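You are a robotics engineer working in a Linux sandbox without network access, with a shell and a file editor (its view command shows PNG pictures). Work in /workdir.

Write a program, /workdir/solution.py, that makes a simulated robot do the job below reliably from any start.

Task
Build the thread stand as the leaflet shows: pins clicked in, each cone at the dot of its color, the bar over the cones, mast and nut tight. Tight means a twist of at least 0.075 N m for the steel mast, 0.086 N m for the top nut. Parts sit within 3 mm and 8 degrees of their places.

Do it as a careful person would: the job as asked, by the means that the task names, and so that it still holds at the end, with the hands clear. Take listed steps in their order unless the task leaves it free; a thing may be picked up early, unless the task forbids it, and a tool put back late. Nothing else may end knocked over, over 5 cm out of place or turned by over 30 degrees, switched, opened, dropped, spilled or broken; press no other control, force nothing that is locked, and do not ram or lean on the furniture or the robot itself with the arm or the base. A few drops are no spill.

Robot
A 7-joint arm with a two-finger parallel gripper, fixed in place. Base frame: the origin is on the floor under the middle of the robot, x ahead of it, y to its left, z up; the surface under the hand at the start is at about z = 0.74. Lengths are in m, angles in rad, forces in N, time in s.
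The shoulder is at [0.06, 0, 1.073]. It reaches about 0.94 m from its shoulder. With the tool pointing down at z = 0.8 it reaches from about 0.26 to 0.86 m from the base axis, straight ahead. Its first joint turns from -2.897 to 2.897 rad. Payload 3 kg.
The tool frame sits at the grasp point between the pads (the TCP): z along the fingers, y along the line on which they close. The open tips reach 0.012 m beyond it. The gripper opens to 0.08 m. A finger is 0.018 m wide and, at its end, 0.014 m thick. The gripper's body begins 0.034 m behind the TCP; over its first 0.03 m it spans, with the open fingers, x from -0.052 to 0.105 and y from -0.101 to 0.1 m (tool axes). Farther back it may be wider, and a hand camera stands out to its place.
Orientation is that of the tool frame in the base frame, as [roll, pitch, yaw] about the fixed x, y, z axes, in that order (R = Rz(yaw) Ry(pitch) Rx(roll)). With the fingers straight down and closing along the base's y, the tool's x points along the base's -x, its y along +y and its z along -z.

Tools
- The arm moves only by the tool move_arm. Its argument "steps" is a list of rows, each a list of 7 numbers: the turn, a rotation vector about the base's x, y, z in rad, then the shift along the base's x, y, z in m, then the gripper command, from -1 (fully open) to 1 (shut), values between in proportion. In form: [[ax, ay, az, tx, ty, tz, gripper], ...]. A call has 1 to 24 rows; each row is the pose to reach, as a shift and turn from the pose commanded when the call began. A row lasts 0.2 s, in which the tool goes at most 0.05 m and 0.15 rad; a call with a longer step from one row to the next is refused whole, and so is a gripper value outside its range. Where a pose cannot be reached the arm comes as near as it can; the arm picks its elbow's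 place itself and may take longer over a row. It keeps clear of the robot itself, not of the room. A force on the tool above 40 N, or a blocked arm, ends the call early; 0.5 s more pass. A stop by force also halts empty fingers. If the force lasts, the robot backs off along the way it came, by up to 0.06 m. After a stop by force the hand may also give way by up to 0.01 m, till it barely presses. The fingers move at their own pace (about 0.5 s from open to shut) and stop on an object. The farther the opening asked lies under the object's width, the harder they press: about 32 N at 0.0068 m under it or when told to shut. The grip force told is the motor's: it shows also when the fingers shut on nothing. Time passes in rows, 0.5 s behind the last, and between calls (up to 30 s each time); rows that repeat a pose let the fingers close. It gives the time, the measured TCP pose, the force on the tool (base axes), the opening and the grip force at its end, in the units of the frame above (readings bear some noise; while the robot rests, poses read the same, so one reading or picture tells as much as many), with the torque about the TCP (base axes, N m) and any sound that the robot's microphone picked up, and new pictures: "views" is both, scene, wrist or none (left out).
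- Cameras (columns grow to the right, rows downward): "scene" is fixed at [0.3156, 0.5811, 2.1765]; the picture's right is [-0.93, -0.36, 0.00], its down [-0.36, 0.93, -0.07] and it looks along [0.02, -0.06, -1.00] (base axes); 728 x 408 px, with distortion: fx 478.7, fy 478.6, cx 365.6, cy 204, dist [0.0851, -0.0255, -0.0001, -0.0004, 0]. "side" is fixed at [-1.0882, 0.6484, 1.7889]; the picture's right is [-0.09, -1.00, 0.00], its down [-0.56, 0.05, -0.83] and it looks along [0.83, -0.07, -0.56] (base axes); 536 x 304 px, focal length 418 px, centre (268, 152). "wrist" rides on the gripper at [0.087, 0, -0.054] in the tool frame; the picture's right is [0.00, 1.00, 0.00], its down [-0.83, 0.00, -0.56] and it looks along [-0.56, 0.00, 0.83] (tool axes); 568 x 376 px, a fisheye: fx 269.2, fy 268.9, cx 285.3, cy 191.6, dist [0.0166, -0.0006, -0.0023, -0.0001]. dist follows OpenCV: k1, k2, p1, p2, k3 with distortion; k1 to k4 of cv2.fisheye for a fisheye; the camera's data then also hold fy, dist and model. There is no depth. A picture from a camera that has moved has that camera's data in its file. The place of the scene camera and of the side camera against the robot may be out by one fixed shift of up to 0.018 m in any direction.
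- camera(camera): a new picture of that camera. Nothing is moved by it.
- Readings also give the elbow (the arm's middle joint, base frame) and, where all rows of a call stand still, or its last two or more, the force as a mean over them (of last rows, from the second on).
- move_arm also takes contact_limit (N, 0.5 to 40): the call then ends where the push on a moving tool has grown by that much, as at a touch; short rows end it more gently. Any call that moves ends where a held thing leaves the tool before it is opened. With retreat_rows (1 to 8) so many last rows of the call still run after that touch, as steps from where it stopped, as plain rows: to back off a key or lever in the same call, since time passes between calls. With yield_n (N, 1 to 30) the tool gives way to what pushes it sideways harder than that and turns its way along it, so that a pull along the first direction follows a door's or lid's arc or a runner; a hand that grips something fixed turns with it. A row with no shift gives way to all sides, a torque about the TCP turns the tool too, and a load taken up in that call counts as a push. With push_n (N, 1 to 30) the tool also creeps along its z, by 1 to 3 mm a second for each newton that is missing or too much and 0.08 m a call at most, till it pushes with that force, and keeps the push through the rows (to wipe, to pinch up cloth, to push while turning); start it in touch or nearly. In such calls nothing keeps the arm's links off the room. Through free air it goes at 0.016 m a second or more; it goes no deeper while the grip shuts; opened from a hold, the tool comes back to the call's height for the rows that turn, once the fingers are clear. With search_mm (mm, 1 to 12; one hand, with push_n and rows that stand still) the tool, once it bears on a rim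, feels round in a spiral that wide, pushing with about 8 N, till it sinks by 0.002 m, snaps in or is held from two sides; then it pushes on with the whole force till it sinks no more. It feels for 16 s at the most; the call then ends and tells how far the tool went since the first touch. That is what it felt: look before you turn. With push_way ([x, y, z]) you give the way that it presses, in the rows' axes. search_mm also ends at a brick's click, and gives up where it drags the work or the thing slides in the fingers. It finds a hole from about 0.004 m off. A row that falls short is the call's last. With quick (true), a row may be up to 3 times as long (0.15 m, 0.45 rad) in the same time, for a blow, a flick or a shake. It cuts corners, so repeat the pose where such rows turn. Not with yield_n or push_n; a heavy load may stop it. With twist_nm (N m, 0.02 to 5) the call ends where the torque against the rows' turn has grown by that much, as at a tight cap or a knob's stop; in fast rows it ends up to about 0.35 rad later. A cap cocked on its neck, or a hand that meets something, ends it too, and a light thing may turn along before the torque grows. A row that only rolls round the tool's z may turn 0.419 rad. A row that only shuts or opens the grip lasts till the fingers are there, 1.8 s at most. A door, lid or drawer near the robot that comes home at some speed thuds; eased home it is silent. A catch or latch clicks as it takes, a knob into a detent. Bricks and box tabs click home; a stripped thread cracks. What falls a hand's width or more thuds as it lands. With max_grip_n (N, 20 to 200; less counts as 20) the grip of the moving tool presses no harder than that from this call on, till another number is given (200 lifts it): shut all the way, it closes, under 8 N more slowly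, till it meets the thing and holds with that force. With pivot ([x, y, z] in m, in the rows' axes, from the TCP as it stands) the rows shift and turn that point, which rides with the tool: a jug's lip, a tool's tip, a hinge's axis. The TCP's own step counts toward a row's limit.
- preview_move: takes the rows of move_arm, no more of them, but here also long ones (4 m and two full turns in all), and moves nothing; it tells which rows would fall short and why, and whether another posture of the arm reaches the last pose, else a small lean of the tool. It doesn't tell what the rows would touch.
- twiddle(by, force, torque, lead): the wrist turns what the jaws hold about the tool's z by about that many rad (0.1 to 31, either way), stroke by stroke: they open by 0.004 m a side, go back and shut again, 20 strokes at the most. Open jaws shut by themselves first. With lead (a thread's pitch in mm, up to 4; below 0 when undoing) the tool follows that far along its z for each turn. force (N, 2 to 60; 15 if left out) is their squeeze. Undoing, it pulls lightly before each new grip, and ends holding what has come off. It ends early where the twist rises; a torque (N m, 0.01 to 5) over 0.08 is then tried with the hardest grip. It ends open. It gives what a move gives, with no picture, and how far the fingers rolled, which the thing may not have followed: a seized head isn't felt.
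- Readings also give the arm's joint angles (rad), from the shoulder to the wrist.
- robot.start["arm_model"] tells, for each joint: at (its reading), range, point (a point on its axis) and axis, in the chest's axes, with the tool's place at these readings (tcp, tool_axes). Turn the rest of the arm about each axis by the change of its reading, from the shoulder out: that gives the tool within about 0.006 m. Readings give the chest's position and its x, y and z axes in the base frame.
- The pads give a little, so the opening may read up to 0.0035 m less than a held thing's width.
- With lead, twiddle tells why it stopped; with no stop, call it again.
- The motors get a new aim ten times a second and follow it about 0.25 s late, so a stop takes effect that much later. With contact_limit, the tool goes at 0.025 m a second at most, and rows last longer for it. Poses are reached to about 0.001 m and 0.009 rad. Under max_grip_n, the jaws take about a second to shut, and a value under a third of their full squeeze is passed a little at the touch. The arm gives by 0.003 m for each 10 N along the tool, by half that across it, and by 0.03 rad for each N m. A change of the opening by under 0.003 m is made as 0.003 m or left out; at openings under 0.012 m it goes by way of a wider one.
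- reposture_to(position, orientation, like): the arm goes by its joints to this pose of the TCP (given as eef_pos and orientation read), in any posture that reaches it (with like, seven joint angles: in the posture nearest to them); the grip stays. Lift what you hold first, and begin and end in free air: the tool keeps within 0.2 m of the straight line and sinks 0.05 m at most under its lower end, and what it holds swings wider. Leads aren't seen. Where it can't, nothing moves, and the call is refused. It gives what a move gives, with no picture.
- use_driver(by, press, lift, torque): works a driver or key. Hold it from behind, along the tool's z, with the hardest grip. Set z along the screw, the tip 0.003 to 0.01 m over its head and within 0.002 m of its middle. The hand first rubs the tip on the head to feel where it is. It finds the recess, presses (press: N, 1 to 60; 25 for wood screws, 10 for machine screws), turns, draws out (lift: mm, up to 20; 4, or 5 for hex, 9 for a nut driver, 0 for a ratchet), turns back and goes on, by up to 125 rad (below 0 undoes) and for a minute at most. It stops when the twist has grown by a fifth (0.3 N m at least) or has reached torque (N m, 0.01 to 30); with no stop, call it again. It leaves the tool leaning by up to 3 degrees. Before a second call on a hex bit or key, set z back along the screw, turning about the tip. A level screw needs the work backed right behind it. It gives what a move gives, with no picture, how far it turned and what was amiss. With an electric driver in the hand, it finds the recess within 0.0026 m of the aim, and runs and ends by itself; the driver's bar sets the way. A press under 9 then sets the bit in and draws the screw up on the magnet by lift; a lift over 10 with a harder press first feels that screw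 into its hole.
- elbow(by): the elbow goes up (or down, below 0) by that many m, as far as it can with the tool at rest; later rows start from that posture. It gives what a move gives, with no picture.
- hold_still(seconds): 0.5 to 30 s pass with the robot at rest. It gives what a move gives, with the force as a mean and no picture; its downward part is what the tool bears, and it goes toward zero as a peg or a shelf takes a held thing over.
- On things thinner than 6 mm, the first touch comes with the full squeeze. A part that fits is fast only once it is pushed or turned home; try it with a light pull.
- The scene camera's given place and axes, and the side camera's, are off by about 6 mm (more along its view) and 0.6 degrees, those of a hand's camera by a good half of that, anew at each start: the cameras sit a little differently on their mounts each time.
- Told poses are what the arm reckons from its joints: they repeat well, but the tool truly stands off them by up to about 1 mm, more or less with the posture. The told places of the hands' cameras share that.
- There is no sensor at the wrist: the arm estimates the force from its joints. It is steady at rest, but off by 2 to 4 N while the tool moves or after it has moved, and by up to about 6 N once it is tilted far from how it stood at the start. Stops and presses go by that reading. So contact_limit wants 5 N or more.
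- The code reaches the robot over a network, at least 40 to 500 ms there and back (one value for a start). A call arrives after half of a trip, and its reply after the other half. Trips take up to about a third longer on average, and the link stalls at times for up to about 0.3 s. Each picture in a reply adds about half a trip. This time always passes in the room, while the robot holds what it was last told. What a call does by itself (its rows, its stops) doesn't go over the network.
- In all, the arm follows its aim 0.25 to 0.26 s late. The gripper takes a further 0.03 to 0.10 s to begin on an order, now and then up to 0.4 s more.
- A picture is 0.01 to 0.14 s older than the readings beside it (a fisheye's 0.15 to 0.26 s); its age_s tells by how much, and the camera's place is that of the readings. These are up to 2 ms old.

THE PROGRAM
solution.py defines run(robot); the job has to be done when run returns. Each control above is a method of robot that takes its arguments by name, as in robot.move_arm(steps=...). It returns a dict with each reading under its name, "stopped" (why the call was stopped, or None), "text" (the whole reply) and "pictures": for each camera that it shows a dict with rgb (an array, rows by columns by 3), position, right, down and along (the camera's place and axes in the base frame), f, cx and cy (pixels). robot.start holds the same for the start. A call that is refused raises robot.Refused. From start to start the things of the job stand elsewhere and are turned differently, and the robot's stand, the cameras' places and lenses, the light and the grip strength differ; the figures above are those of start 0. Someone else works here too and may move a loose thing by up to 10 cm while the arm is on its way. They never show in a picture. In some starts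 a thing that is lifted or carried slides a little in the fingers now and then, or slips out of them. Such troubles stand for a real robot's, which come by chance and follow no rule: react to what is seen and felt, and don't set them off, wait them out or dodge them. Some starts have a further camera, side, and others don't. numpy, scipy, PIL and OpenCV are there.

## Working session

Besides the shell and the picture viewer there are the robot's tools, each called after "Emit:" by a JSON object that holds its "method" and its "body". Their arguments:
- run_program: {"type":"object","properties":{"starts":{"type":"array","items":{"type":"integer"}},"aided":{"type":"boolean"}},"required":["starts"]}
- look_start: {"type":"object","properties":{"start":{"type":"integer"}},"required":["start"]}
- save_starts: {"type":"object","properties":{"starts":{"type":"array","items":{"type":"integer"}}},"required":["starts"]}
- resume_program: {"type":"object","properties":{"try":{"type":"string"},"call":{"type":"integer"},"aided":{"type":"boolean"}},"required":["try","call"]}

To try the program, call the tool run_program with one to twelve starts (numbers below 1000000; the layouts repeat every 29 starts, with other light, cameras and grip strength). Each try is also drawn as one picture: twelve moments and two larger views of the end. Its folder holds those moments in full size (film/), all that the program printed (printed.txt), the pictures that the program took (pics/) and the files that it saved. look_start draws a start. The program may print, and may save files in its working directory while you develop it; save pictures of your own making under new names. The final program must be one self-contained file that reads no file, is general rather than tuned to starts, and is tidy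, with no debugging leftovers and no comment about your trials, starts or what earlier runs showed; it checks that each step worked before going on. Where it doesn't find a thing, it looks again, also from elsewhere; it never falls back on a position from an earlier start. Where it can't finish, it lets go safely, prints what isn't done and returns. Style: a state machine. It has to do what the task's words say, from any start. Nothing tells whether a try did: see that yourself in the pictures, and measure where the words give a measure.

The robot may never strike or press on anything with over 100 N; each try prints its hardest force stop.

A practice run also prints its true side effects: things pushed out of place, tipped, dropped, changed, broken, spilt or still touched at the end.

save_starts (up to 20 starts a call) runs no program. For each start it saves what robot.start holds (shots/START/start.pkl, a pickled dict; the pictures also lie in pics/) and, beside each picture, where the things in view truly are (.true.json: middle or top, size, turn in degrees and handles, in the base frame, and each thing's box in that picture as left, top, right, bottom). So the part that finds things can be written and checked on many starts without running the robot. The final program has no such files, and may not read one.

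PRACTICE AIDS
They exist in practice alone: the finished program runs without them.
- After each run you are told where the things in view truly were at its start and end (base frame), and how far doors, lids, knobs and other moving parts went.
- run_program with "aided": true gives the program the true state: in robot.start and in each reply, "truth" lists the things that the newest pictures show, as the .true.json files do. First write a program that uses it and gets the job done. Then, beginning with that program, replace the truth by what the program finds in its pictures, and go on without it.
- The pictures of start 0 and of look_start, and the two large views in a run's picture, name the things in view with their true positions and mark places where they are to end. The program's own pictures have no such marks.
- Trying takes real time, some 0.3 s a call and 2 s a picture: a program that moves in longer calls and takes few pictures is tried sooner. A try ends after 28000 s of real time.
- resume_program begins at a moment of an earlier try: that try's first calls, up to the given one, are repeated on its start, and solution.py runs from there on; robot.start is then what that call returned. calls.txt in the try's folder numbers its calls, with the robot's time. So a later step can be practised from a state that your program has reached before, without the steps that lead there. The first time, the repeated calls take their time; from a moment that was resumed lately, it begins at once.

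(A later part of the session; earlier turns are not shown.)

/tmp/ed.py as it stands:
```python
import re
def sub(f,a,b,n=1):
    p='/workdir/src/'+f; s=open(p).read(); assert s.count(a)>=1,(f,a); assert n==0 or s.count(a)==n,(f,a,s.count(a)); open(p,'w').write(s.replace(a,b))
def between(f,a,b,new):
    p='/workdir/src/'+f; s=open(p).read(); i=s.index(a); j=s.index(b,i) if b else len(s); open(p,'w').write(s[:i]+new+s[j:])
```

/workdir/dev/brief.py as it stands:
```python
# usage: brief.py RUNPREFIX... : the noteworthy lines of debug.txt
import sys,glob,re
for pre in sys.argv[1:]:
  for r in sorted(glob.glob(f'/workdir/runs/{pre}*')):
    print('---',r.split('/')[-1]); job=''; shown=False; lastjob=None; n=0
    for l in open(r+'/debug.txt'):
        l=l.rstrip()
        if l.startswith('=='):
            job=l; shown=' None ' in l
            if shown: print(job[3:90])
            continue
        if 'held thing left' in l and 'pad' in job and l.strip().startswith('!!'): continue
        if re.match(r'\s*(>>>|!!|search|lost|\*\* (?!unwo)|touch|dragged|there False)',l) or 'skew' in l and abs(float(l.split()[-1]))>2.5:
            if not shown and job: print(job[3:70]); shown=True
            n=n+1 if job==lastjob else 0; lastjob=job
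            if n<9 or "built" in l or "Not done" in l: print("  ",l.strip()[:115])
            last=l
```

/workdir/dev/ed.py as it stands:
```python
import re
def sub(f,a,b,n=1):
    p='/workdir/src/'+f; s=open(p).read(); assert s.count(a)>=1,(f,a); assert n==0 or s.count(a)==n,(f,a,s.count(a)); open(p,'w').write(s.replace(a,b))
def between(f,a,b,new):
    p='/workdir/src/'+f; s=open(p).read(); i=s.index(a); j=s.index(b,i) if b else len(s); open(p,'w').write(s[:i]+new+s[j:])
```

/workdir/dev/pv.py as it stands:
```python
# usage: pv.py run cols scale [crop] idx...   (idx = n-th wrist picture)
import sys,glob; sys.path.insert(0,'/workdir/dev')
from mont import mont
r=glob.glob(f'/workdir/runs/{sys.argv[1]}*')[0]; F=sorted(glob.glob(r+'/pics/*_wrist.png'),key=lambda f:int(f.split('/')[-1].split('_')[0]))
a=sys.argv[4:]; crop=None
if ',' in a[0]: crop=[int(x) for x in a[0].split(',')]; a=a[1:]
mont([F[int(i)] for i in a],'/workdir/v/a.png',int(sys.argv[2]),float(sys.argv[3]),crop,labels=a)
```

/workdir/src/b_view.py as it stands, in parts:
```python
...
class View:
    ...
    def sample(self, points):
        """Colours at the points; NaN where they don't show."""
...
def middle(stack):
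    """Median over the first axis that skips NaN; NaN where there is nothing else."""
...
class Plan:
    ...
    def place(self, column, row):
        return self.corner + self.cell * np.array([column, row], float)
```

Emit:
{"method": "run_program", "body": {"starts": [23,24,26,30,32,33,64,36,37,41,47,48]}}

```text
start 23: the program did not end by itself; ended at 80 s after 24 calls; force stops 0; side effects: none; picture: runs/040_start23/film.png
truly, at the start (base frame, m): thread stand base middle [0.533, 0.32, 0.754], turned -46.0 degrees; felt pad middle [0.242, 0.585, 0.744], turned 54.0 degrees; cone holder middle [0.378, 0.333, 0.756], turned -125.0 degrees; yellow thread cone middle [0.865, 0.033, 0.796], turned 28.0 degrees; felt pad middle [0.295, 0.481, 0.744], turned -57.0 degrees; cone holder middle [0.657, 0.401, 0.756], turned 28.0 degrees; green thread cone middle [0.706, 0.09, 0.796], turned -25.0 degrees; felt pad middle [0.167, 0.509, 0.744], turned -71.0 degrees; cone holder middle [0.64, -0.085, 0.756], turned 135.0 degrees; red thread cone middle [0.611, 0.047, 0.796], turned 145.0 degrees; felt pad middle [0.251, 0.416, 0.744], turned -46.0 degrees; cone holder middle [0.527, 0.18, 0.756], turned 134.0 degrees; blue thread cone middle [0.737, 0.315, 0.796], turned -169.0 degrees; thread guide bar middle [0.343, 0.247, 0.745], turned 135.0 degrees; spool pin middle [0.426, 0.525, 0.788], turned -59.0 degrees; spool pin middle [0.404, 0.561, 0.788], turned -59.0 degrees
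truly, at the end (base frame, m): thread stand base middle [0.533, 0.32, 0.754], turned -46.0 degrees; felt pad middle [0.242, 0.585, 0.744], turned 54.0 degrees; cone holder middle [0.378, 0.333, 0.756], turned -125.0 degrees; yellow thread cone middle [0.865, 0.033, 0.796], turned 28.0 degrees; felt pad middle [0.295, 0.481, 0.744], turned -57.0 degrees; cone holder middle [0.657, 0.401, 0.756], turned 28.0 degrees; green thread cone middle [0.706, 0.09, 0.796], turned -25.0 degrees; felt pad middle [0.167, 0.509, 0.744], turned -71.0 degrees; cone holder middle [0.64, -0.085, 0.756], turned 135.0 degrees; red thread cone middle [0.611, 0.047, 0.796], turned 145.0 degrees; felt pad middle [0.251, 0.416, 0.744], turned -46.0 degrees; cone holder middle [0.527, 0.18, 0.756], turned 134.0 degrees; blue thread cone middle [0.737, 0.315, 0.796], turned -169.0 degrees; thread guide bar middle [0.343, 0.247, 0.745], turned 135.0 degrees; spool pin middle [0.426, 0.525, 0.788], turned -59.0 degrees; spool pin middle [0.404, 0.561, 0.788], turned -59.0 degrees

start 24: the program ran to its end; ended at 1454 s after 509 calls; force stops 0; side effects: none; picture: runs/040_start24/film.png
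truly, at the start (base frame, m): thread stand base middle [0.573, 0.238, 0.754], turned -43.0 degrees; felt pad middle [0.338, 0.276, 0.744], turned -58.0 degrees; cone holder middle [0.459, 0.037, 0.756], turned -54.0 degrees; yellow thread cone middle [0.904, -0.07, 0.796], turned -172.0 degrees; felt pad middle [0.285, 0.396, 0.744], turned -55.0 degrees; cone holder middle [0.373, 0.49, 0.756], turned -164.0 degrees; green thread cone middle [0.737, 0.046, 0.796], turned -58.0 degrees; felt pad middle [0.616, 0.371, 0.744], turned 40.0 degrees; cone holder middle [0.444, 0.411, 0.756], turned 168.0 degrees; red thread cone middle [0.671, -0.004, 0.796], turned 143.0 degrees; felt pad middle [0.196, 0.513, 0.744], turned 62.0 degrees; cone holder middle [0.801, 0.128, 0.756], turned 62.0 degrees; blue thread cone middle [0.767, 0.208, 0.796], turned -32.0 degrees; thread guide bar middle [0.46, 0.13, 0.745], turned -39.0 degrees; spool pin middle [0.45, 0.516, 0.788], turned -44.0 degrees; spool pin middle [0.419, 0.546, 0.788], turned -44.0 degrees
truly, at the end (base frame, m): thread stand base middle [0.573, 0.238, 0.754], turned -43.0 degrees; felt pad middle [0.613, 0.2, 0.758], turned 168.0 degrees; cone holder middle [0.663, 0.152, 0.778], turned -128.0 degrees; yellow thread cone middle [0.483, 0.324, 0.818], turned 176.0 degrees; felt pad middle [0.482, 0.324, 0.758], turned -69.0 degrees; cone holder middle [0.532, 0.275, 0.778], turned -128.0 degrees; green thread cone middle [0.532, 0.276, 0.818], turned -1.0 degrees; felt pad middle [0.664, 0.152, 0.758], turned -35.0 degrees; cone holder middle [0.613, 0.2, 0.778], turned 36.0 degrees; red thread cone middle [0.612, 0.2, 0.818], turned 51.0 degrees; felt pad middle [0.533, 0.276, 0.758], turned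 50.0 degrees; cone holder middle [0.482, 0.324, 0.778], turned 68.0 degrees; blue thread cone middle [0.663, 0.152, 0.818], turned -76.0 degrees; thread guide bar middle [0.573, 0.238, 0.964], turned 137.0 degrees; spool pin middle [0.482, 0.324, 0.787], turned -82.0 degrees; spool pin middle [0.664, 0.152, 0.787], turned -149.0 degrees
The stand is built.

start 26: the program ran to its end; ended at 3121 s after 912 calls; force stops 0; side effects: none; picture: runs/040_start26/film.png
truly, at the start (base frame, m): thread stand base middle [0.488, 0.276, 0.754], turned -45.0 degrees; felt pad middle [0.195, 0.316, 0.744], turned -35.0 degrees; cone holder middle [0.618, 0.286, 0.756], turned -131.0 degrees; yellow thread cone middle [0.713, -0.026, 0.796], turned -10.0 degrees; felt pad middle [0.234, 0.727, 0.744], turned 102.0 degrees; cone holder middle [0.664, 0.251, 0.756], turned 146.0 degrees; green thread cone middle [0.637, 0.07, 0.796], turned -30.0 degrees; felt pad middle [0.321, 0.423, 0.744], turned -53.0 degrees; cone holder middle [0.485, 0.12, 0.756], turned -167.0 degrees; red thread cone middle [0.535, -0.022, 0.796], turned 14.0 degrees; felt pad middle [0.201, 0.502, 0.744], turned -50.0 degrees; cone holder middle [0.379, 0.208, 0.756], turned -173.0 degrees; blue thread cone middle [0.709, 0.153, 0.796], turned -103.0 degrees; thread guide bar middle [0.344, 0.163, 0.745], turned -43.0 degrees; spool pin middle [0.439, 0.555, 0.788], turned -41.0 degrees; spool pin middle [0.407, 0.583, 0.788], turned -41.0 degrees
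truly, at the end (base frame, m): thread stand base middle [0.487, 0.276, 0.754], turned -45.0 degrees; felt pad middle [0.576, 0.187, 0.758], turned 150.0 degrees; cone holder middle [0.576, 0.187, 0.778], turned 142.0 degrees; yellow thread cone middle [0.398, 0.364, 0.818], turned 64.0 degrees; felt pad middle [0.399, 0.364, 0.758], turned 141.0 degrees; cone holder middle [0.398, 0.364, 0.778], turned -29.0 degrees; green thread cone middle [0.448, 0.316, 0.818], turned -4.0 degrees; felt pad middle [0.527, 0.237, 0.758], turned -169.0 degrees; cone holder middle [0.526, 0.237, 0.778], turned -73.0 degrees; red thread cone middle [0.526, 0.238, 0.818], turned -1.0 degrees; felt pad middle [0.448, 0.315, 0.758], turned -45.0 degrees; cone holder middle [0.448, 0.314, 0.778], turned -97.0 degrees; blue thread cone middle [0.576, 0.187, 0.818], turned -109.0 degrees; thread guide bar middle [0.487, 0.276, 0.964], turned 134.0 degrees; spool pin middle [0.448, 0.314, 0.787], turned -51.0 degrees; steel mast middle [0.487, 0.276, 0.866], turned -74.0 degrees
verify: the pad does not show in its place
verify: the pad does not show in its place
pick: the fingers did not get round the pad
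pick: the fingers did not get round the pad
pick: the fingers did not get round the pad
pick: the jaws did not get hold of the pad
The stand is built.

start 30: the program ran to its end; ended at 1844 s after 578 calls; force stops 0; side effects: none; picture: runs/040_start30/film.png
truly, at the start (base frame, m): thread stand base middle [0.57, 0.273, 0.754], turned -49.0 degrees; felt pad middle [0.381, 0.274, 0.744], turned 172.0 degrees; cone holder middle [0.502, 0.178, 0.756], turned 24.0 degrees; yellow thread cone middle [0.834, -0.083, 0.796], turned -52.0 degrees; felt pad middle [0.336, 0.463, 0.744], turned 101.0 degrees; cone holder middle [0.858, 0.263, 0.756], turned 122.0 degrees; green thread cone middle [0.651, 0.037, 0.796], turned 96.0 degrees; felt pad middle [0.256, 0.413, 0.744], turned 163.0 degrees; cone holder middle [0.679, 0.366, 0.756], turned 168.0 degrees; red thread cone middle [0.573, 0.095, 0.796], turned -20.0 degrees; felt pad middle [0.137, 0.569, 0.744], turned 80.0 degrees; cone holder middle [0.571, 0.432, 0.756], turned -95.0 degrees; blue thread cone middle [0.764, 0.099, 0.796], turned -66.0 degrees; thread guide bar middle [0.382, 0.176, 0.745], turned -43.0 degrees; spool pin middle [0.459, 0.503, 0.788], turned -61.0 degrees; spool pin middle [0.439, 0.54, 0.788], turned -61.0 degrees
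truly, at the end (base frame, m): thread stand base middle [0.57, 0.273, 0.754], turned -49.0 degrees; felt pad middle [0.487, 0.367, 0.758], turned -117.0 degrees; cone holder middle [0.533, 0.314, 0.778], turned 46.0 degrees; yellow thread cone middle [0.487, 0.366, 0.818], turned 10.0 degrees; felt pad middle [0.534, 0.313, 0.758], turned 141.0 degrees; cone holder middle [0.487, 0.366, 0.778], turned -15.0 degrees; green thread cone middle [0.533, 0.314, 0.818], turned -173.0 degrees; felt pad middle [0.653, 0.179, 0.758], turned 45.0 degrees; cone holder middle [0.652, 0.179, 0.778], turned 69.0 degrees; red thread cone middle [0.605, 0.232, 0.818], turned -60.0 degrees; felt pad middle [0.606, 0.231, 0.758], turned -8.0 degrees; cone holder middle [0.606, 0.232, 0.778], turned 159.0 degrees; blue thread cone middle [0.652, 0.178, 0.818], turned -105.0 degrees; thread guide bar middle [0.569, 0.273, 0.964], turned 130.0 degrees; steel mast middle [0.57, 0.273, 0.866], turned -92.0 degrees; top nut middle [0.57, 0.273, 0.978], turned -100.0 degrees
pick: the mast slipped out of the fingers
pick: the pad is no longer where it was
The stand is built.

start 32: the program ran to its end; ended at 2294 s after 680 calls; force stops 0; side effects: none; picture: runs/040_start32/film.png
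truly, at the start (base frame, m): thread stand base middle [0.347, 0.417, 0.754], turned -45.0 degrees; felt pad middle [-0.005, 0.517, 0.744], turned 145.0 degrees; cone holder middle [0.421, 0.562, 0.756], turned 132.0 degrees; yellow thread cone middle [0.546, 0.272, 0.796], turned -81.0 degrees; felt pad middle [0.103, 0.528, 0.744], turned -124.0 degrees; cone holder middle [0.273, 0.355, 0.756], turned 123.0 degrees; green thread cone middle [0.491, 0.205, 0.796], turned 43.0 degrees; felt pad middle [-0.094, 0.578, 0.744], turned 123.0 degrees; cone holder middle [0.442, 0.467, 0.756], turned -110.0 degrees; red thread cone middle [0.413, 0.136, 0.796], turned 165.0 degrees; felt pad middle [0.118, 0.711, 0.744], turned -74.0 degrees; cone holder middle [0.334, 0.565, 0.756], turned -137.0 degrees; blue thread cone middle [0.584, 0.361, 0.796], turned -141.0 degrees; thread guide bar middle [0.256, 0.305, 0.745], turned 133.0 degrees; spool pin middle [0.319, 0.657, 0.788], turned -41.0 degrees; spool pin middle [0.287, 0.685, 0.788], turned -41.0 degrees
truly, at the end (base frame, m): thread stand base middle [0.346, 0.417, 0.754], turned -45.0 degrees; felt pad middle [0.434, 0.328, 0.758], turned 91.0 degrees; cone holder middle [0.385, 0.378, 0.778], turned 37.0 degrees; yellow thread cone middle [0.259, 0.506, 0.818], turned -6.0 degrees; felt pad middle [0.307, 0.456, 0.758], turned -39.0 degrees; cone holder middle [0.435, 0.328, 0.778], turned -172.0 degrees; green thread cone middle [0.307, 0.456, 0.818], turned 118.0 degrees; felt pad middle [0.385, 0.378, 0.758], turned -13.0 degrees; cone holder middle [0.308, 0.456, 0.778], turned -74.0 degrees; red thread cone middle [0.386, 0.378, 0.818], turned 80.0 degrees; felt pad middle [0.258, 0.505, 0.758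], turned -158.0 degrees; cone holder middle [0.258, 0.505, 0.778], turned -121.0 degrees; blue thread cone middle [0.436, 0.327, 0.818], turned 154.0 degrees; thread guide bar middle [0.346, 0.417, 0.964], turned 133.0 degrees; spool pin middle [0.307, 0.456, 0.786], turned 86.0 degrees; spool pin middle [0.385, 0.378, 0.787], turned 26.0 degrees
carry: the pad has slid in the fingers
carry: the pad has slid in the fingers
set_down: the pad slipped out of the fingers
choose: no pad is to be seen
The stand is built.

start 33: the program ran to its end; ended at 1763 s after 534 calls; force stops 0; side effects: none; picture: runs/040_start33/film.png
truly, at the start (base frame, m): thread stand base middle [0.402, 0.423, 0.754], turned -44.0 degrees; felt pad middle [0.178, 0.559, 0.744], turned -154.0 degrees; cone holder middle [0.523, 0.609, 0.756], turned -133.0 degrees; yellow thread cone middle [0.67, 0.086, 0.796], turned -125.0 degrees; felt pad middle [-0.006, 0.644, 0.744], turned 152.0 degrees; cone holder middle [0.473, 0.507, 0.756], turned -93.0 degrees; green thread cone middle [0.592, 0.252, 0.796], turned -59.0 degrees; felt pad middle [0.061, 0.543, 0.744], turned 8.0 degrees; cone holder middle [0.296, 0.385, 0.756], turned -75.0 degrees; red thread cone middle [0.509, 0.201, 0.796], turned -65.0 degrees; felt pad middle [0.113, 0.683, 0.744], turned 96.0 degrees; cone holder middle [0.552, 0.461, 0.756], turned -71.0 degrees; blue thread cone middle [0.679, 0.411, 0.796], turned -9.0 degrees; thread guide bar middle [0.225, 0.349, 0.745], turned 128.0 degrees; spool pin middle [0.405, 0.649, 0.788], turned -51.0 degrees; spool pin middle [0.379, 0.682, 0.788], turned -51.0 degrees
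truly, at the end (base frame, m): thread stand base middle [0.401, 0.423, 0.754], turned -44.0 degrees; felt pad middle [0.49, 0.336, 0.758], turned 52.0 degrees; cone holder middle [0.44, 0.385, 0.778], turned 153.0 degrees; yellow thread cone middle [0.311, 0.511, 0.818], turned -79.0 degrees; felt pad middle [0.312, 0.511, 0.758], turned 125.0 degrees; cone holder middle [0.491, 0.336, 0.778], turned 143.0 degrees; green thread cone middle [0.361, 0.463, 0.818], turned -4.0 degrees; felt pad middle [0.361, 0.462, 0.758], turned 65.0 degrees; cone holder middle [0.362, 0.462, 0.778], turned 70.0 degrees; red thread cone middle [0.44, 0.386, 0.818], turned -119.0 degrees; felt pad middle [0.441, 0.385, 0.758], turned -19.0 degrees; cone holder middle [0.312, 0.511, 0.778], turned 44.0 degrees; blue thread cone middle [0.491, 0.337, 0.818], turned -74.0 degrees; thread guide bar middle [0.401, 0.424, 0.964], turned 135.0 degrees; steel mast middle [0.401, 0.423, 0.866], turned -45.0 degrees; top nut middle [0.401, 0.423, 0.978], turned 24.0 degrees
inspect: the pad is no longer where it was
The stand is built.

start 64: the program ran to its end; ended at 2088 s after 635 calls; force stops 0; side effects: none; picture: runs/040_start64/film.png
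truly, at the start (base frame, m): thread stand base middle [0.532, 0.375, 0.754], turned -46.0 degrees; felt pad middle [0.171, 0.595, 0.744], turned -99.0 degrees; cone holder middle [0.47, 0.649, 0.756], turned 150.0 degrees; yellow thread cone middle [0.78, 0.089, 0.796], turned -134.0 degrees; felt pad middle [0.259, 0.811, 0.744], turned -50.0 degrees; cone holder middle [0.566, 0.555, 0.756], turned -64.0 degrees; green thread cone middle [0.741, 0.213, 0.796], turned 39.0 degrees; felt pad middle [0.344, 0.5, 0.744], turned -14.0 degrees; cone holder middle [0.725, 0.387, 0.756], turned -54.0 degrees; red thread cone middle [0.632, 0.104, 0.796], turned -30.0 degrees; felt pad middle [0.293, 0.578, 0.744], turned 42.0 degrees; cone holder middle [0.428, 0.307, 0.756], turned -135.0 degrees; blue thread cone middle [0.79, 0.278, 0.796], turned -146.0 degrees; thread guide bar middle [0.306, 0.332, 0.745], turned -55.0 degrees; spool pin middle [0.413, 0.574, 0.788], turned -52.0 degrees; spool pin middle [0.387, 0.607, 0.788], turned -52.0 degrees
truly, at the end (base frame, m): thread stand base middle [0.531, 0.375, 0.754], turned -46.0 degrees; felt pad middle [0.493, 0.414, 0.758], turned -31.0 degrees; cone holder middle [0.444, 0.464, 0.778], turned 173.0 degrees; yellow thread cone middle [0.444, 0.463, 0.818], turned -99.0 degrees; felt pad middle [0.444, 0.465, 0.758], turned 135.0 degrees; cone holder middle [0.569, 0.335, 0.778], turned -40.0 degrees; green thread cone middle [0.493, 0.414, 0.818], turned 32.0 degrees; felt pad middle [0.619, 0.285, 0.758], turned 129.0 degrees; cone holder middle [0.619, 0.286, 0.778], turned -19.0 degrees; red thread cone middle [0.569, 0.336, 0.818], turned -127.0 degrees; felt pad middle [0.57, 0.336, 0.758], turned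 128.0 degrees; cone holder middle [0.493, 0.414, 0.778], turned 10.0 degrees; blue thread cone middle [0.618, 0.285, 0.818], turned -102.0 degrees; thread guide bar middle [0.531, 0.375, 0.964], turned -46.0 degrees; spool pin middle [0.619, 0.286, 0.787], turned -130.0 degrees; spool pin middle [0.444, 0.464, 0.787], turned -85.0 degrees
fit: the pad slipped out of the fingers
carry: the pad has slid in the fingers
carry: the pad has slid in the fingers
carry: the nut slipped out of the fingers
The stand is built.

start 36: the program ran to its end; ended at 1999 s after 595 calls; force stops 0; side effects: none; picture: runs/040_start36/film.png
truly, at the start (base frame, m): thread stand base middle [0.573, 0.222, 0.754], turned -137.0 degrees; felt pad middle [0.348, 0.366, 0.744], turned -100.0 degrees; cone holder middle [0.582, 0.364, 0.756], turned -105.0 degrees; yellow thread cone middle [0.891, -0.089, 0.796], turned 42.0 degrees; felt pad middle [0.336, 0.707, 0.744], turned -75.0 degrees; cone holder middle [0.771, -0.081, 0.756], turned 25.0 degrees; green thread cone middle [0.667, -0.026, 0.796], turned 122.0 degrees; felt pad middle [0.185, 0.479, 0.744], turned -4.0 degrees; cone holder middle [0.625, -0.113, 0.756], turned 56.0 degrees; red thread cone middle [0.565, 0.033, 0.796], turned -63.0 degrees; felt pad middle [0.328, 0.481, 0.744], turned 66.0 degrees; cone holder middle [0.489, 0.311, 0.756], turned 157.0 degrees; blue thread cone middle [0.726, 0.183, 0.796], turned -60.0 degrees; thread guide bar middle [0.391, 0.103, 0.745], turned -39.0 degrees; spool pin middle [0.514, 0.49, 0.788], turned -30.0 degrees; spool pin middle [0.478, 0.511, 0.788], turned -30.0 degrees
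truly, at the end (base frame, m): thread stand base middle [0.573, 0.222, 0.754], turned -137.0 degrees; felt pad middle [0.664, 0.308, 0.758], turned -113.0 degrees; cone holder middle [0.482, 0.136, 0.778], turned -51.0 degrees; yellow thread cone middle [0.664, 0.308, 0.818], turned -54.0 degrees; felt pad middle [0.533, 0.184, 0.758], turned 39.0 degrees; cone holder middle [0.533, 0.185, 0.778], turned -63.0 degrees; green thread cone middle [0.613, 0.258, 0.818], turned -124.0 degrees; felt pad middle [0.483, 0.136, 0.758], turned -111.0 degrees; cone holder middle [0.613, 0.26, 0.778], turned -160.0 degrees; red thread cone middle [0.534, 0.185, 0.818], turned 170.0 degrees; felt pad middle [0.613, 0.26, 0.758], turned -32.0 degrees; cone holder middle [0.663, 0.308, 0.778], turned 81.0 degrees; blue thread cone middle [0.482, 0.135, 0.818], turned 24.0 degrees; thread guide bar middle [0.573, 0.221, 0.964], turned 44.0 degrees; spool pin middle [0.482, 0.136, 0.787], turned -98.0 degrees; spool pin middle [0.664, 0.308, 0.787], turned -105.0 degrees
inspect: the pad is no longer where it was
The stand is built.

start 37: the program ran to its end; ended at 4077 s after 1100 calls; force stops 3, the hardest at 55 N; side effects: none; picture: runs/040_start37/film.png
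truly, at the start (base frame, m): thread stand base middle [0.601, 0.396, 0.754], turned 131.0 degrees; felt pad middle [0.211, 0.404, 0.744], turned 121.0 degrees; cone holder middle [0.289, 0.374, 0.756], turned -20.0 degrees; yellow thread cone middle [0.717, 0.067, 0.796], turned 174.0 degrees; felt pad middle [0.29, 0.479, 0.744], turned -116.0 degrees; cone holder middle [0.474, 0.27, 0.756], turned -28.0 degrees; green thread cone middle [0.632, 0.197, 0.796], turned 106.0 degrees; felt pad middle [0.505, 0.678, 0.744], turned -178.0 degrees; cone holder middle [0.502, 0.34, 0.756], turned -163.0 degrees; red thread cone middle [0.555, 0.063, 0.796], turned -56.0 degrees; felt pad middle [0.394, 0.701, 0.744], turned -142.0 degrees; cone holder middle [0.388, 0.371, 0.756], turned 158.0 degrees; blue thread cone middle [0.771, 0.189, 0.796], turned 22.0 degrees; thread guide bar middle [0.392, 0.187, 0.745], turned -44.0 degrees; spool pin middle [0.414, 0.531, 0.788], turned -43.0 degrees; spool pin middle [0.384, 0.56, 0.788], turned -43.0 degrees
truly, at the end (base frame, m): thread stand base middle [0.601, 0.396, 0.754], turned 131.0 degrees; felt pad middle [0.684, 0.303, 0.758], turned -56.0 degrees; cone holder middle [0.637, 0.356, 0.778], turned -160.0 degrees; yellow thread cone middle [0.684, 0.304, 0.818], turned 136.0 degrees; felt pad middle [0.518, 0.49, 0.758], turned 136.0 degrees; cone holder middle [0.565, 0.438, 0.778], turned 123.0 degrees; green thread cone middle [0.636, 0.357, 0.818], turned 57.0 degrees; felt pad middle [0.638, 0.355, 0.758], turned -126.0 degrees; cone holder middle [0.519, 0.491, 0.778], turned -98.0 degrees; red thread cone middle [0.565, 0.439, 0.818], turned -24.0 degrees; felt pad middle [0.565, 0.438, 0.758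], turned 172.0 degrees; cone holder middle [0.684, 0.303, 0.778], turned -9.0 degrees; blue thread cone middle [0.519, 0.489, 0.818], turned 34.0 degrees; thread guide bar middle [0.601, 0.397, 0.964], turned -77.0 degrees; spool pin middle [0.637, 0.355, 0.787], turned -103.0 degrees; spool pin middle [0.518, 0.49, 0.786], turned -42.0 degrees
verify: the pad does not show in its place
carry: the pad has slid in the fingers
carry: the pad has slid in the fingers
verify: the nut does not show in its place
choose: no nut is to be seen
choose: no nut is to be seen
choose: no nut is to be seen
choose: no nut is to be seen
seek: stopped on the way (stopped in row 21: the force on the tool passed its limit at 45 N (the readings are 
choose: no nut is to be seen
choose: no nut is to be seen
seek: stopped on the way (stopped in row 18: the force on the tool passed its limit at 55 N (the readings are 
choose: no nut is to be seen
seek: stopped on the way (stopped in row 6: the force on the tool passed its limit at 44 N (the readings are f
choose: no nut is to be seen
choose: no nut is to be seen
Not done: 1 x nut

start 41: the program ran to its end; ended at 1643 s after 558 calls; force stops 0; side effects: none; picture: runs/040_start41/film.png
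truly, at the start (base frame, m): thread stand base middle [0.412, 0.396, 0.754], turned -37.0 degrees; felt pad middle [0.137, 0.468, 0.744], turned 64.0 degrees; cone holder middle [0.509, 0.471, 0.756], turned -90.0 degrees; yellow thread cone middle [0.758, 0.077, 0.796], turned -159.0 degrees; felt pad middle [0.041, 0.707, 0.744], turned -172.0 degrees; cone holder middle [0.612, 0.383, 0.756], turned 3.0 degrees; green thread cone middle [0.585, 0.254, 0.796], turned 6.0 degrees; felt pad middle [0.074, 0.586, 0.744], turned -53.0 degrees; cone holder middle [0.299, 0.597, 0.756], turned 111.0 degrees; red thread cone middle [0.523, 0.187, 0.796], turned -123.0 degrees; felt pad middle [0.208, 0.547, 0.744], turned -133.0 degrees; cone holder middle [0.459, 0.564, 0.756], turned -15.0 degrees; blue thread cone middle [0.743, 0.355, 0.796], turned -117.0 degrees; thread guide bar middle [0.282, 0.308, 0.745], turned -52.0 degrees; spool pin middle [0.409, 0.625, 0.788], turned -50.0 degrees; spool pin middle [0.382, 0.657, 0.788], turned -50.0 degrees
truly, at the end (base frame, m): thread stand base middle [0.411, 0.396, 0.754], turned -37.0 degrees; felt pad middle [0.512, 0.321, 0.758], turned -144.0 degrees; cone holder middle [0.511, 0.321, 0.778], turned -167.0 degrees; yellow thread cone middle [0.311, 0.471, 0.818], turned -86.0 degrees; felt pad middle [0.455, 0.363, 0.758], turned 178.0 degrees; cone holder middle [0.312, 0.471, 0.778], turned 66.0 degrees; green thread cone middle [0.367, 0.429, 0.818], turned 69.0 degrees; felt pad middle [0.311, 0.471, 0.758], turned -60.0 degrees; cone holder middle [0.456, 0.363, 0.778], turned 153.0 degrees; red thread cone middle [0.455, 0.363, 0.818], turned -170.0 degrees; felt pad middle [0.367, 0.429, 0.758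], turned -110.0 degrees; cone holder middle [0.367, 0.429, 0.778], turned -11.0 degrees; blue thread cone middle [0.512, 0.322, 0.818], turned -53.0 degrees; thread guide bar middle [0.412, 0.396, 0.964], turned 140.0 degrees; spool pin middle [0.455, 0.363, 0.787], turned -11.0 degrees; spool pin middle [0.367, 0.429, 0.787], turned -45.0 degrees
pick: the pad slipped out of the fingers
The stand is built.

start 47: the program ran to its end; ended at 2116 s after 660 calls; force stops 0; side effects: none; picture: runs/040_start47/film.png
truly, at the start (base frame, m): thread stand base middle [0.669, -0.017, 0.754], turned 63.0 degrees; felt pad middle [0.401, 0.431, 0.744], turned 154.0 degrees; cone holder middle [0.349, 0.338, 0.756], turned -27.0 degrees; yellow thread cone middle [0.569, -0.317, 0.796], turned -1.0 degrees; felt pad middle [0.547, 0.428, 0.744], turned -87.0 degrees; cone holder middle [0.496, -0.077, 0.756], turned -168.0 degrees; green thread cone middle [0.569, -0.241, 0.796], turned -96.0 degrees; felt pad middle [0.479, 0.046, 0.744], turned 21.0 degrees; cone holder middle [0.415, 0.183, 0.756], turned 171.0 degrees; red thread cone middle [0.405, -0.278, 0.796], turned -9.0 degrees; felt pad middle [0.502, 0.25, 0.744], turned 76.0 degrees; cone holder middle [0.481, -0.157, 0.756], turned 20.0 degrees; blue thread cone middle [0.756, -0.24, 0.796], turned 66.0 degrees; thread guide bar middle [0.414, -0.009, 0.745], turned -90.0 degrees; spool pin middle [0.725, 0.234, 0.788], turned -100.0 degrees; spool pin middle [0.732, 0.275, 0.788], turned -100.0 degrees
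truly, at the end (base frame, m): thread stand base middle [0.669, -0.018, 0.754], turned 63.0 degrees; felt pad middle [0.726, 0.094, 0.758], turned 109.0 degrees; cone holder middle [0.644, -0.067, 0.778], turned -172.0 degrees; yellow thread cone middle [0.613, -0.129, 0.818], turned 42.0 degrees; felt pad middle [0.613, -0.129, 0.758], turned -112.0 degrees; cone holder middle [0.726, 0.094, 0.778], turned -165.0 degrees; green thread cone middle [0.644, -0.066, 0.818], turned 137.0 degrees; felt pad middle [0.694, 0.032, 0.758], turned 104.0 degrees; cone holder middle [0.694, 0.031, 0.778], turned -176.0 degrees; red thread cone middle [0.694, 0.032, 0.818], turned 14.0 degrees; felt pad middle [0.645, -0.066, 0.758], turned -73.0 degrees; cone holder middle [0.613, -0.129, 0.778], turned 114.0 degrees; blue thread cone middle [0.725, 0.094, 0.818], turned 90.0 degrees; thread guide bar middle [0.669, -0.018, 0.964], turned -117.0 degrees; spool pin middle [0.694, 0.032, 0.787], turned -52.0 degrees; spool pin middle [0.644, -0.067, 0.787], turned 138.0 degrees
inspect: a bar is no longer where it was
inspect: the pad is no longer where it was
fit: the holder got stuck on its way down
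fit: the holder got stuck on its way down
The stand is built.

start 48: the program did not end by itself; ended at 72 s after 21 calls; force stops 0; side effects: none; picture: runs/040_start48/film.png
truly, at the start (base frame, m): thread stand base middle [0.484, 0.436, 0.754], turned -44.0 degrees; felt pad middle [0.159, 0.598, 0.744], turned -109.0 degrees; cone holder middle [0.623, 0.487, 0.756], turned 102.0 degrees; yellow thread cone middle [0.736, 0.056, 0.796], turned -45.0 degrees; felt pad middle [0.103, 0.714, 0.744], turned -57.0 degrees; cone holder middle [0.53, 0.191, 0.756], turned 135.0 degrees; green thread cone middle [0.634, 0.252, 0.796], turned -58.0 degrees; felt pad middle [0.188, 0.494, 0.744], turned -101.0 degrees; cone holder middle [0.208, 0.386, 0.756], turned 107.0 degrees; red thread cone middle [0.573, 0.146, 0.796], turned -36.0 degrees; felt pad middle [0.489, 0.664, 0.744], turned -94.0 degrees; cone holder middle [0.302, 0.55, 0.756], turned 141.0 degrees; blue thread cone middle [0.747, 0.357, 0.796], turned 96.0 degrees; thread guide bar middle [0.385, 0.29, 0.745], turned -33.0 degrees; spool pin middle [0.378, 0.637, 0.788], turned -33.0 degrees; spool pin middle [0.343, 0.66, 0.788], turned -33.0 degrees
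truly, at the end (base frame, m): thread stand base middle [0.484, 0.436, 0.754], turned -44.0 degrees; felt pad middle [0.159, 0.598, 0.744], turned -109.0 degrees; cone holder middle [0.623, 0.487, 0.756], turned 102.0 degrees; yellow thread cone middle [0.736, 0.056, 0.796], turned -45.0 degrees; felt pad middle [0.103, 0.714, 0.744], turned -57.0 degrees; cone holder middle [0.53, 0.191, 0.756], turned 135.0 degrees; green thread cone middle [0.634, 0.252, 0.796], turned -58.0 degrees; felt pad middle [0.188, 0.494, 0.744], turned -101.0 degrees; cone holder middle [0.208, 0.386, 0.756], turned 107.0 degrees; red thread cone middle [0.573, 0.146, 0.796], turned -36.0 degrees; felt pad middle [0.489, 0.664, 0.744], turned -94.0 degrees; cone holder middle [0.302, 0.55, 0.756], turned 141.0 degrees; blue thread cone middle [0.747, 0.357, 0.796], turned 96.0 degrees; thread guide bar middle [0.385, 0.29, 0.745], turned -33.0 degrees; spool pin middle [0.378, 0.637, 0.788], turned -33.0 degrees; spool pin middle [0.343, 0.66, 0.788], turned -33.0 degrees
```

```bash
cd /workdir; for s in 23 48; do ls -la runs/040_start$s | head -20; cat runs/040_start$s/printed.txt; cat runs/040_start$s/debug.txt; tail -4 runs/040_start$s/calls.txt | cut -c1-200; done; free -m; dmesg 2>/dev/null | tail -5; cat /sys/fs/cgroup/memory.max /sys/fs/cgroup/memory.events /sys/fs/cgroup/memory.peak 2>/dev/null; df -h /workdir /tmp
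```

```text
total 1692
drwxr-xr-x  4 agent agent    4096 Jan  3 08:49 .
drwxr-xr-x 94 agent agent    4096 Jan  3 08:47 ..
-rw-r--r--  1 agent agent     443 Jan  1  1970 calls.txt
-rw-r--r--  1 agent agent      74 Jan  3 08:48 debug.txt
drwxr-xr-x  2 agent agent    4096 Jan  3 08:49 film
-rw-r--r--  1 agent agent 1568516 Jan  1  1970 film.png
drwxr-xr-x  2 agent agent    4096 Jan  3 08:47 pics
-rw-r--r--  1 agent agent       0 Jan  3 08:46 printed.txt
-rw-r--r--  1 agent agent  131794 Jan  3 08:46 solution.py
-rw-r--r--  1 agent agent    2977 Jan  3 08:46 states.pkl
mount [-0.55  2.38  0.47] [-0.29 -0.66 -0.01] views 21 az [ -9.47 103.97]
21 69.9 s move_arm
22 74.0 s move_arm
23 76.0 s move_arm
24 80.2 s move_arm
total 1784
drwxr-xr-x  4 agent agent    4096 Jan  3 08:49 .
drwxr-xr-x 94 agent agent    4096 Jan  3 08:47 ..
-rw-r--r--  1 agent agent     387 Jan  1  1970 calls.txt
-rw-r--r--  1 agent agent      72 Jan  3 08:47 debug.txt
drwxr-xr-x  2 agent agent    4096 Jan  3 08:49 film
-rw-r--r--  1 agent agent 1659547 Jan  1  1970 film.png
drwxr-xr-x  2 agent agent    4096 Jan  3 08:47 pics
-rw-r--r--  1 agent agent       0 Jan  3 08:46 printed.txt
-rw-r--r--  1 agent agent  131794 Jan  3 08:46 solution.py
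-rw-r--r--  1 agent agent    2963 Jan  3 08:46 states.pkl
mount [-0.17 -2.15 -4.82] [-0.38 -0.16 -0.39] views 19 az [-6.82 87.72]
18 60.9 s move_arm
19 65.3 s move_arm
20 67.7 s move_arm
21 72.1 s move_arm
               total        used        free      shared  buff/cache   available
Mem:            3984         353        3531          13         331        3631
Swap:              0           0           0
Filesystem      Size  Used Avail Use% Mounted on
/dev/vda        252G  3.7G   78G   5% /
/dev/vda        252G  3.7G   78G   5% /
```

```bash
cd /workdir && python3 dev/brief.py 040 | cut -c1-130 | grep -v "unwind"
```

```text
--- 040_start23
--- 040_start24
pin 0.055 from [0.36 0.6 ] r 0.67 tilt -30/-30 lean 0 merit 0.77 re
   search [-2.57 -1.59 -5.79]   it sank and bears again, or is h
nut 0.0 from [0.58 0.09] r 0.53 tilt -4/-4 lean 0 merit 0.81 rel 20
   >>> c509/p134 The stand is built.
--- 040_start26
pin 0.055 from [0.34 0.64] r 0.70 tilt -30/-30 lean 0 merit 0.74 re
   search [-0.67 -1.05 -5.39]   it sank and bears again, or is h
pad -0.125 from [0.23 0.73] r 0.75 tilt -12/-12 lean 0 merit 0.88 r
   >>> c237/p71 verify: the pad does not show in its place
pad None from [0.39 0.36] r 0.49 tilt -4/-4 lean 90 merit -0.82 rel -55 -> -55 [0.33 0.
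   touch [ 0.38  0.39 -2.3 ] [0.2, 0.8, 0.7] stopped in row 9: the force on the tool changed by as much as was asked; 
   dragged [ 0.02  0.46 -4.2 ] None [0.6, 0.0, -2.0] c285/p103
pad -0.125 from [0.36 0.34] r 0.46 tilt -25/-25 lean 0 merit 0.63 r
   >>> c350/p136 verify: the pad does not show in its place
pad None from [0.39 0.37] r 0.49 tilt -45/9 lean 75 merit 0.27 rel 9 -> -48 [0.2 0.7]
   ** steer 2 c408/p175 [0.6, 2.4, -2.0] stopped in row 2: the force on the tool changed by as much as was asked; the 
   ** steer 2 c409/p175 [-1.0, -1.6, 0.2] stopped in row 1: the force on the tool changed by as much as was asked; the
   >>> c409/p175 pick: the fingers did not get round the pad
pad None from [0.41 0.37] r 0.50 tilt -45/18 lean 83 merit 0.50 rel 86 -> -48 [0.2 0.7]
   ** steer 2 c463/p215 [0.6, 0.5, -1.3] stopped in row 2: the force on the tool changed by as much as was asked; the 
   ** steer 2 c464/p215 [0.2, -2.5, -1.3] stopped in row 1: the force on the tool changed by as much as was asked; the
   >>> c464/p215 pick: the fingers did not get round the pad
pad None from [0.41 0.36] r 0.50 tilt -45/17 lean 62 merit 0.38 rel 88 -> -48 [0.2 0.7]
   ** steer 2 c530/p260 [-0.3, -0.3, -3.0] stopped in row 3: the force on the tool changed by as much as was asked; th
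   ** steer 2 c531/p260 [0.7, -0.9, -2.6] stopped in row 2: the force on the tool changed by as much as was asked; the
   >>> c531/p260 pick: the fingers did not get round the pad
pad None from [0.39 0.38] r 0.50 tilt 0/-42 lean 62 merit 0.13 rel 79 -> 102 [0.2 0.7]
   >>> c588/p300 pick: the jaws did not get hold of the pad
bar 0.0 from [0.34 0.17] r 0.33 tilt -25/-25 lean 0 merit 0.82 rel 
   search [  0.88  -0.18 -20.1 ]   it sank and bears again, or is h
nut 0.0 from [0.39 0.05] r 0.33 tilt -16/-16 lean 0 merit 0.60 rel 
   >>> c912/p396 The stand is built.
--- 040_start30
mast 0.0 from [0.37 0.66] r 0.73 tilt 0/0 lean 0 merit 1.00 rel 25 
   >>> c37/p25 pick: the mast slipped out of the fingers
pin 0.055 from [0.4  0.61] r 0.70 tilt -30/-30 lean 0 merit 0.74 re
   search [ 0.15 -1.65 -6.09]   it sank and bears again, or is h
pad -0.125 from [0.38 0.27] r 0.42 tilt -12/-12 lean 0 merit 0.91 r
   there False c251/p91
   >>> c251/p91 pick: the pad is no longer where it was
nut 0.0 from [0.54 0.02] r 0.48 tilt -8/-8 lean 0 merit 0.77 rel 8 
   >>> c578/p183 The stand is built.
--- 040_start32
pad 0.125 from [-0.01  0.52] r 0.52 tilt -8/-8 lean 0 merit 0.88 re
   >>> c249/p74 carry: the pad has slid in the fingers
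   >>> c253/p75 carry: the pad has slid in the fingers
   !! 254 move_arm left tool in touch move
   >>> c258/p75 set_down: the pad slipped out of the fingers
   >>> c319/p117 choose: no pad is to be seen
pad None from [0.42 0.33] r 0.49 tilt -12/-12 lean 90 merit -0.72 rel 58 -> 70 [0.35 0.
   touch [ -0.02   0.94 -12.4 ] [-1.5, -1.6, -0.5] None
   dragged [  0.27   0.48 -13.5 ] None [-0.5, -0.5, -0.9] c387/p163
nut 0.0 from [0.29 0.18] r 0.30 tilt -20/-20 lean 0 merit 0.57 rel 
   >>> c680/p254 The stand is built.
--- 040_start33
pad 0.055 from [-0.01  0.64] r 0.65 tilt -4/-4 lean 0 merit 0.63 re
   >>> c185/p59 inspect: the pad is no longer where it was
nut 0.0 from [0.42 0.25] r 0.44 tilt -8/-8 lean 0 merit 0.68 rel 5 
   >>> c534/p157 The stand is built.
--- 040_start36
pin 0.055 from [0.44 0.53] r 0.65 tilt -30/-30 lean 0 merit 0.72 re
   search [-1.26  1.52 -6.29]   it sank and bears again, or is h
pad -0.125 from [0.35 0.36] r 0.47 tilt -16/-16 lean 0 merit 0.88 r
   >>> c218/p65 inspect: the pad is no longer where it was
bar None from [0.39 0.1 ] r 0.35 tilt -16/-16 lean 0 merit -0.88 rel -25 -> -35 [0.34 0
   touch [-0.13  0.51  0.28] [-0.6, 0.8, 3.0] stopped in row 8: the force on the tool changed by as much as was asked;
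   dragged [0.29 0.19 0.08] None [0.9, -2.0, 5.8] c501/p151
nut 0.0 from [ 0.51 -0.1 ] r 0.46 tilt -8/-8 lean 0 merit 0.75 rel 
   >>> c595/p187 The stand is built.
--- 040_start37
pad 0.125 from [0.29 0.48] r 0.53 tilt -8/-8 lean 0 merit 0.91 rel 
   >>> c265/p79 verify: the pad does not show in its place
pad 0.125 from [0.51 0.45] r 0.63 tilt 8/8 lean 0 merit 0.31 rel -1
   >>> c315/p109 carry: the pad has slid in the fingers
   >>> c319/p110 carry: the pad has slid in the fingers
nut 0.0 from [0.6  0.01] r 0.54 tilt 0/0 lean 0 merit 0.63 rel 109 
   >>> c663/p217 verify: the nut does not show in its place
   >>> c689/p238 choose: no nut is to be seen
   >>> c715/p259 choose: no nut is to be seen
   >>> c751/p289 choose: no nut is to be seen
   >>> c787/p320 choose: no nut is to be seen
   >>> c1100/p577 Not done: 1 x nut
--- 040_start41
mast 0.0 from [0.29 0.76] r 0.80 tilt 8/8 lean 0 merit 0.74 rel 7 -
pin 0.055 from [0.41 0.62] r 0.72 tilt -30/-30 lean 0 merit 0.74 re
   search [-3.28 -1.43 -6.77]   it sank and bears again, or is h
pad -0.055 from [0.21 0.55] r 0.57 tilt -4/-4 lean 0 merit 0.63 rel
   >>> c178/p56 pick: the pad slipped out of the fingers
nut 0.0 from [0.44 0.1 ] r 0.39 tilt -12/-12 lean 0 merit 0.63 rel 
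   done c555/p160 1638.7 skew -3.6
   >>> c558/p160 The stand is built.
--- 040_start47
pin 0.055 from [0.72 0.23] r 0.70 tilt -30/-30 lean 0 merit 0.74 re
   >>> c85/p35 inspect: a bar is no longer where it was
pin 0.055 from [0.72 0.23] r 0.70 tilt -30/-30 lean 0 merit 0.74 re
   search [-4.06  0.9  -6.18]   it sank and bears again, or is h
pad 0.125 from [0.4  0.43] r 0.55 tilt -4/-4 lean 0 merit 0.93 rel 
   >>> c274/p94 inspect: the pad is no longer where it was
holder -0.125 from [ 0.48 -0.16] r 0.45 tilt -12/-12 lean 0 merit 0
   >>> c394/p138 fit: the holder got stuck on its way down
   >>> c405/p139 fit: the holder got stuck on its way down
nut 0.0 from [ 0.36 -0.07] r 0.31 tilt -20/-20 lean 0 merit 0.58 re
   >>> c660/p215 The stand is built.
--- 040_start48
--- 040_start64
pin 0.055 from [0.36 0.64] r 0.71 tilt -30/-30 lean 0 merit 0.74 re
   search [-2.55  0.26 -5.78]   it sank and bears again, or is h
pad -0.125 from [0.26 0.81] r 0.83 tilt -20/-20 lean 0 merit 0.58 r
   >>> c228/p66 fit: the pad slipped out of the fingers
pad 0.125 from [0.34 0.5 ] r 0.58 tilt -30/-30 lean 0 merit 0.75 re
   >>> c269/p90 carry: the pad has slid in the fingers
   >>> c273/p91 carry: the pad has slid in the fingers
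nut 0.0 from [0.51 0.15] r 0.47 tilt -8/-8 lean 0 merit 0.77 rel 2 
   !! 572 move_arm thud stopped in row 7: the held thing left the tool; the commanded pose is now the measured one
   >>> c573/p181 carry: the nut slipped out of the fingers
nut 0.0 from [0.5  0.16] r 0.47 tilt -8/-8 lean 0 merit 0.76 rel 10
   >>> c635/p206 The stand is built.
```

```bash
cd /workdir && cat > /tmp/e16.py <<'E'
import sys; sys.path.insert(0,'/workdir/dev')
from ed import *
between('b_view.py','''        stack = []
        for view in views:
            colours = view.sample(points)''','''    def place(self''','''        colours = np.concatenate([self.blend(views, strip) for strip in np.array_split(points, 24)])
        self.seen = np.isfinite(colours[..., 0])
        self.colours = np.nan_to_num(colours)

    @staticmethod
    def blend(views, points):
        """The colours of the points, by the views that look steeply down on them."""
        stack = np.full((len(views), *points.shape), np.nan, np.float32)
        for view, colours in zip(views, stack):
            offset = view.position - points
            steep = np.linalg.norm(offset[..., :2], axis=-1) < 1.05 * offset[..., 2]
            colours[steep] = view.sample(points[steep])
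        return middle(stack)

''')
E
python3 /tmp/e16.py; python3 dev/mem.py; grep -A32 "== bar" runs/040_start37/debug.txt | cut -c1-200; grep -A45 "c663/p217" runs/040_start37/debug.txt | cut -c1-200 | grep -v unw | head -20;  python3 dev/pv.py 040_start37 3 0.9 209 213 214 215 216 217
```

```text
start maxrss 109 traced now/peak [0, 0] 1s
views maxrss 255 traced now/peak [137, 144] 3s
map maxrss 333 traced now/peak [137, 204] 29s
[('base', [0.5912, 0.3184]), ('rack', [0.4267, 0.6387]), ('leaflet', [0.7051, 0.5151]), ('bar', [0.4691, 0.2111]), ('cone', [0.7059, 0.0679])]
  seek pad [((0.68), [0.378, 0.274, 0.752]), ((0.68), [0.378, 0.273, 0.752]), ((0.48), [0.367, 0.277, 0.768])]
seek maxrss 340 traced now/peak [137, 206] 50s
  refit 0.5228 ([0.3773, 0.2736, 0.7518], ([-110.28,   14.47]))
refit maxrss 340 traced now/peak [150, 188] 61s
== bar 0.0 from [0.39 0.19] r 0.38 tilt -20/-20 lean 0 merit 0.84 rel -74 -> 95 
  seen [ 1.48 -2.58]
  there True c604/p204
  at [-0.25 -0.7   0.35] swivel -2
  grip 0.0177 24.2 c610/p205
  base 3 [-0.27 -0.6  -0.04]
  arrive c613/p206 0.0177
  over [-0.    0.07  1.9 ] swivel -5
  lowered [  0.27   0.05 -19.3 ] 
  base 4 [0.19 0.22 0.05]
  done c625/p207 1998.0 skew 0.4
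== nut 0.0 from [0.6  0.01] r 0.54 tilt 0/0 lean 0 merit 0.63 rel 109 -> 25 
  seen [-1.46  1.53]
  redness 0.5718 12
  there True c630/p210
  at [-0.06 -0.12  0.2 ] swivel -1
  grip 0.027 23.8 c636/p211
  base 0 []
  base 4 [0.12 0.05 0.56]
  arrive c641/p214 0.027
  over [0.37 0.13 2.9 ] swivel -7
  lowered [ 0.16  0.14 -3.3 ] 
  quarter 6.1008 None
  twiddle 0.9868 16.406 None None
  twiddle 0.9823 18.85 None None
  twiddle 0.982 1.047 None the twist at the wrist rose to the torque asked for
  base 2 [[1.3, 0.2], [0.8, 0.4]]
  sits [-1.73 -0.24]
  base 3 [-0.07  0.21 -0.16]
  base 4 [-1.18 -0.39 -0.19]
>>> c663/p217 verify: the nut does not show in its place
   ** unwind [ 0.34  0.8   0.49  0.81 -0.35  1.59 -1.96]
   ** unwound [ 0.51  0.12  0.07  1.71 -0.01  1.31  0.01]
>>> c663/p217 verify: the nut does not show in its place
survey c689/p238 base(0.601,0.398,131) rack(0.349,0.593,136) leaf(0.731,0.439,312) cone(0.821,0.114) cone(0.679,-0.027)
  seek nut [((0.12), [0.593, 0.463, 0.771]), ((0.12), [0.593, 0.463, 0.771])]
>>> c689/p238 choose: no nut is to be seen
survey c715/p259 base(0.601,0.398,131) rack(0.349,0.593,136) leaf(0.731,0.438,312) cone(0.821,0.115) cone(0.679,-0.027)
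  seek nut [((0.12), [0.592, 0.462, 0.773]), ((0.12), [0.592, 0.462, 0.773])]
>>> c715/p259 choose: no nut is to be seen
survey c751/p289 base(0.601,0.398,131) rack(0.349,0.593,136) leaf(0.731,0.437,312) cone(0.821,0.114) cone(0.679,-0.027)
  seek nut [((0.15), [0.591, 0.462, 0.77]), ((0.15), [0.591, 0.462, 0.77])]
>>> c751/p289 choose: no nut is to be seen
survey c787/p320 base(0.600,0.398,131) rack(0.349,0.593,136) leaf(0.735,0.434,312) cone(0.679,-0.027) cone(0.820,0.114)
  seek nut [((0.11), [0.59, 0.463, 0.77]), ((0.11), [0.59, 0.463, 0.77])]
>>> c787/p320 choose: no nut is to be seen
survey c824/p352 base(0.600,0.398,131) rack(0.349,0.593,136) leaf(0.730,0.438,312) cone(0.820,0.114) cone(0.679,-0.027)
  seek nut [((0.15), [0.592, 0.461, 0.77]), ((0.15), [0.592, 0.461, 0.77])]
   !! 827 move_arm None stopped in row 21: the force on the tool passed its limit at 45 N (the readings are from after the stop); the commanded pose is now the measured one
>>> c827/p353 seek: stopped on the way (stopped in row 21: the force on the tool passed its limit at 45 N (the readings are from after the stop); the commanded pose is now the measured one)
survey c863/p383 base(0.601,0.398,132) rack(0.349,0.593,136) leaf(0.731,0.438,312) cone(0.679,-0.027) cone(0.821,0.114)
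  seek nut [((0.1), [0.59, 0.466, 0.768]), ((0.1), [0.59, 0.466, 0.768]), ((0.07), [0.595, 0.469, 0.765])]
>>> c863/p383 choose: no nut is to be seen
```

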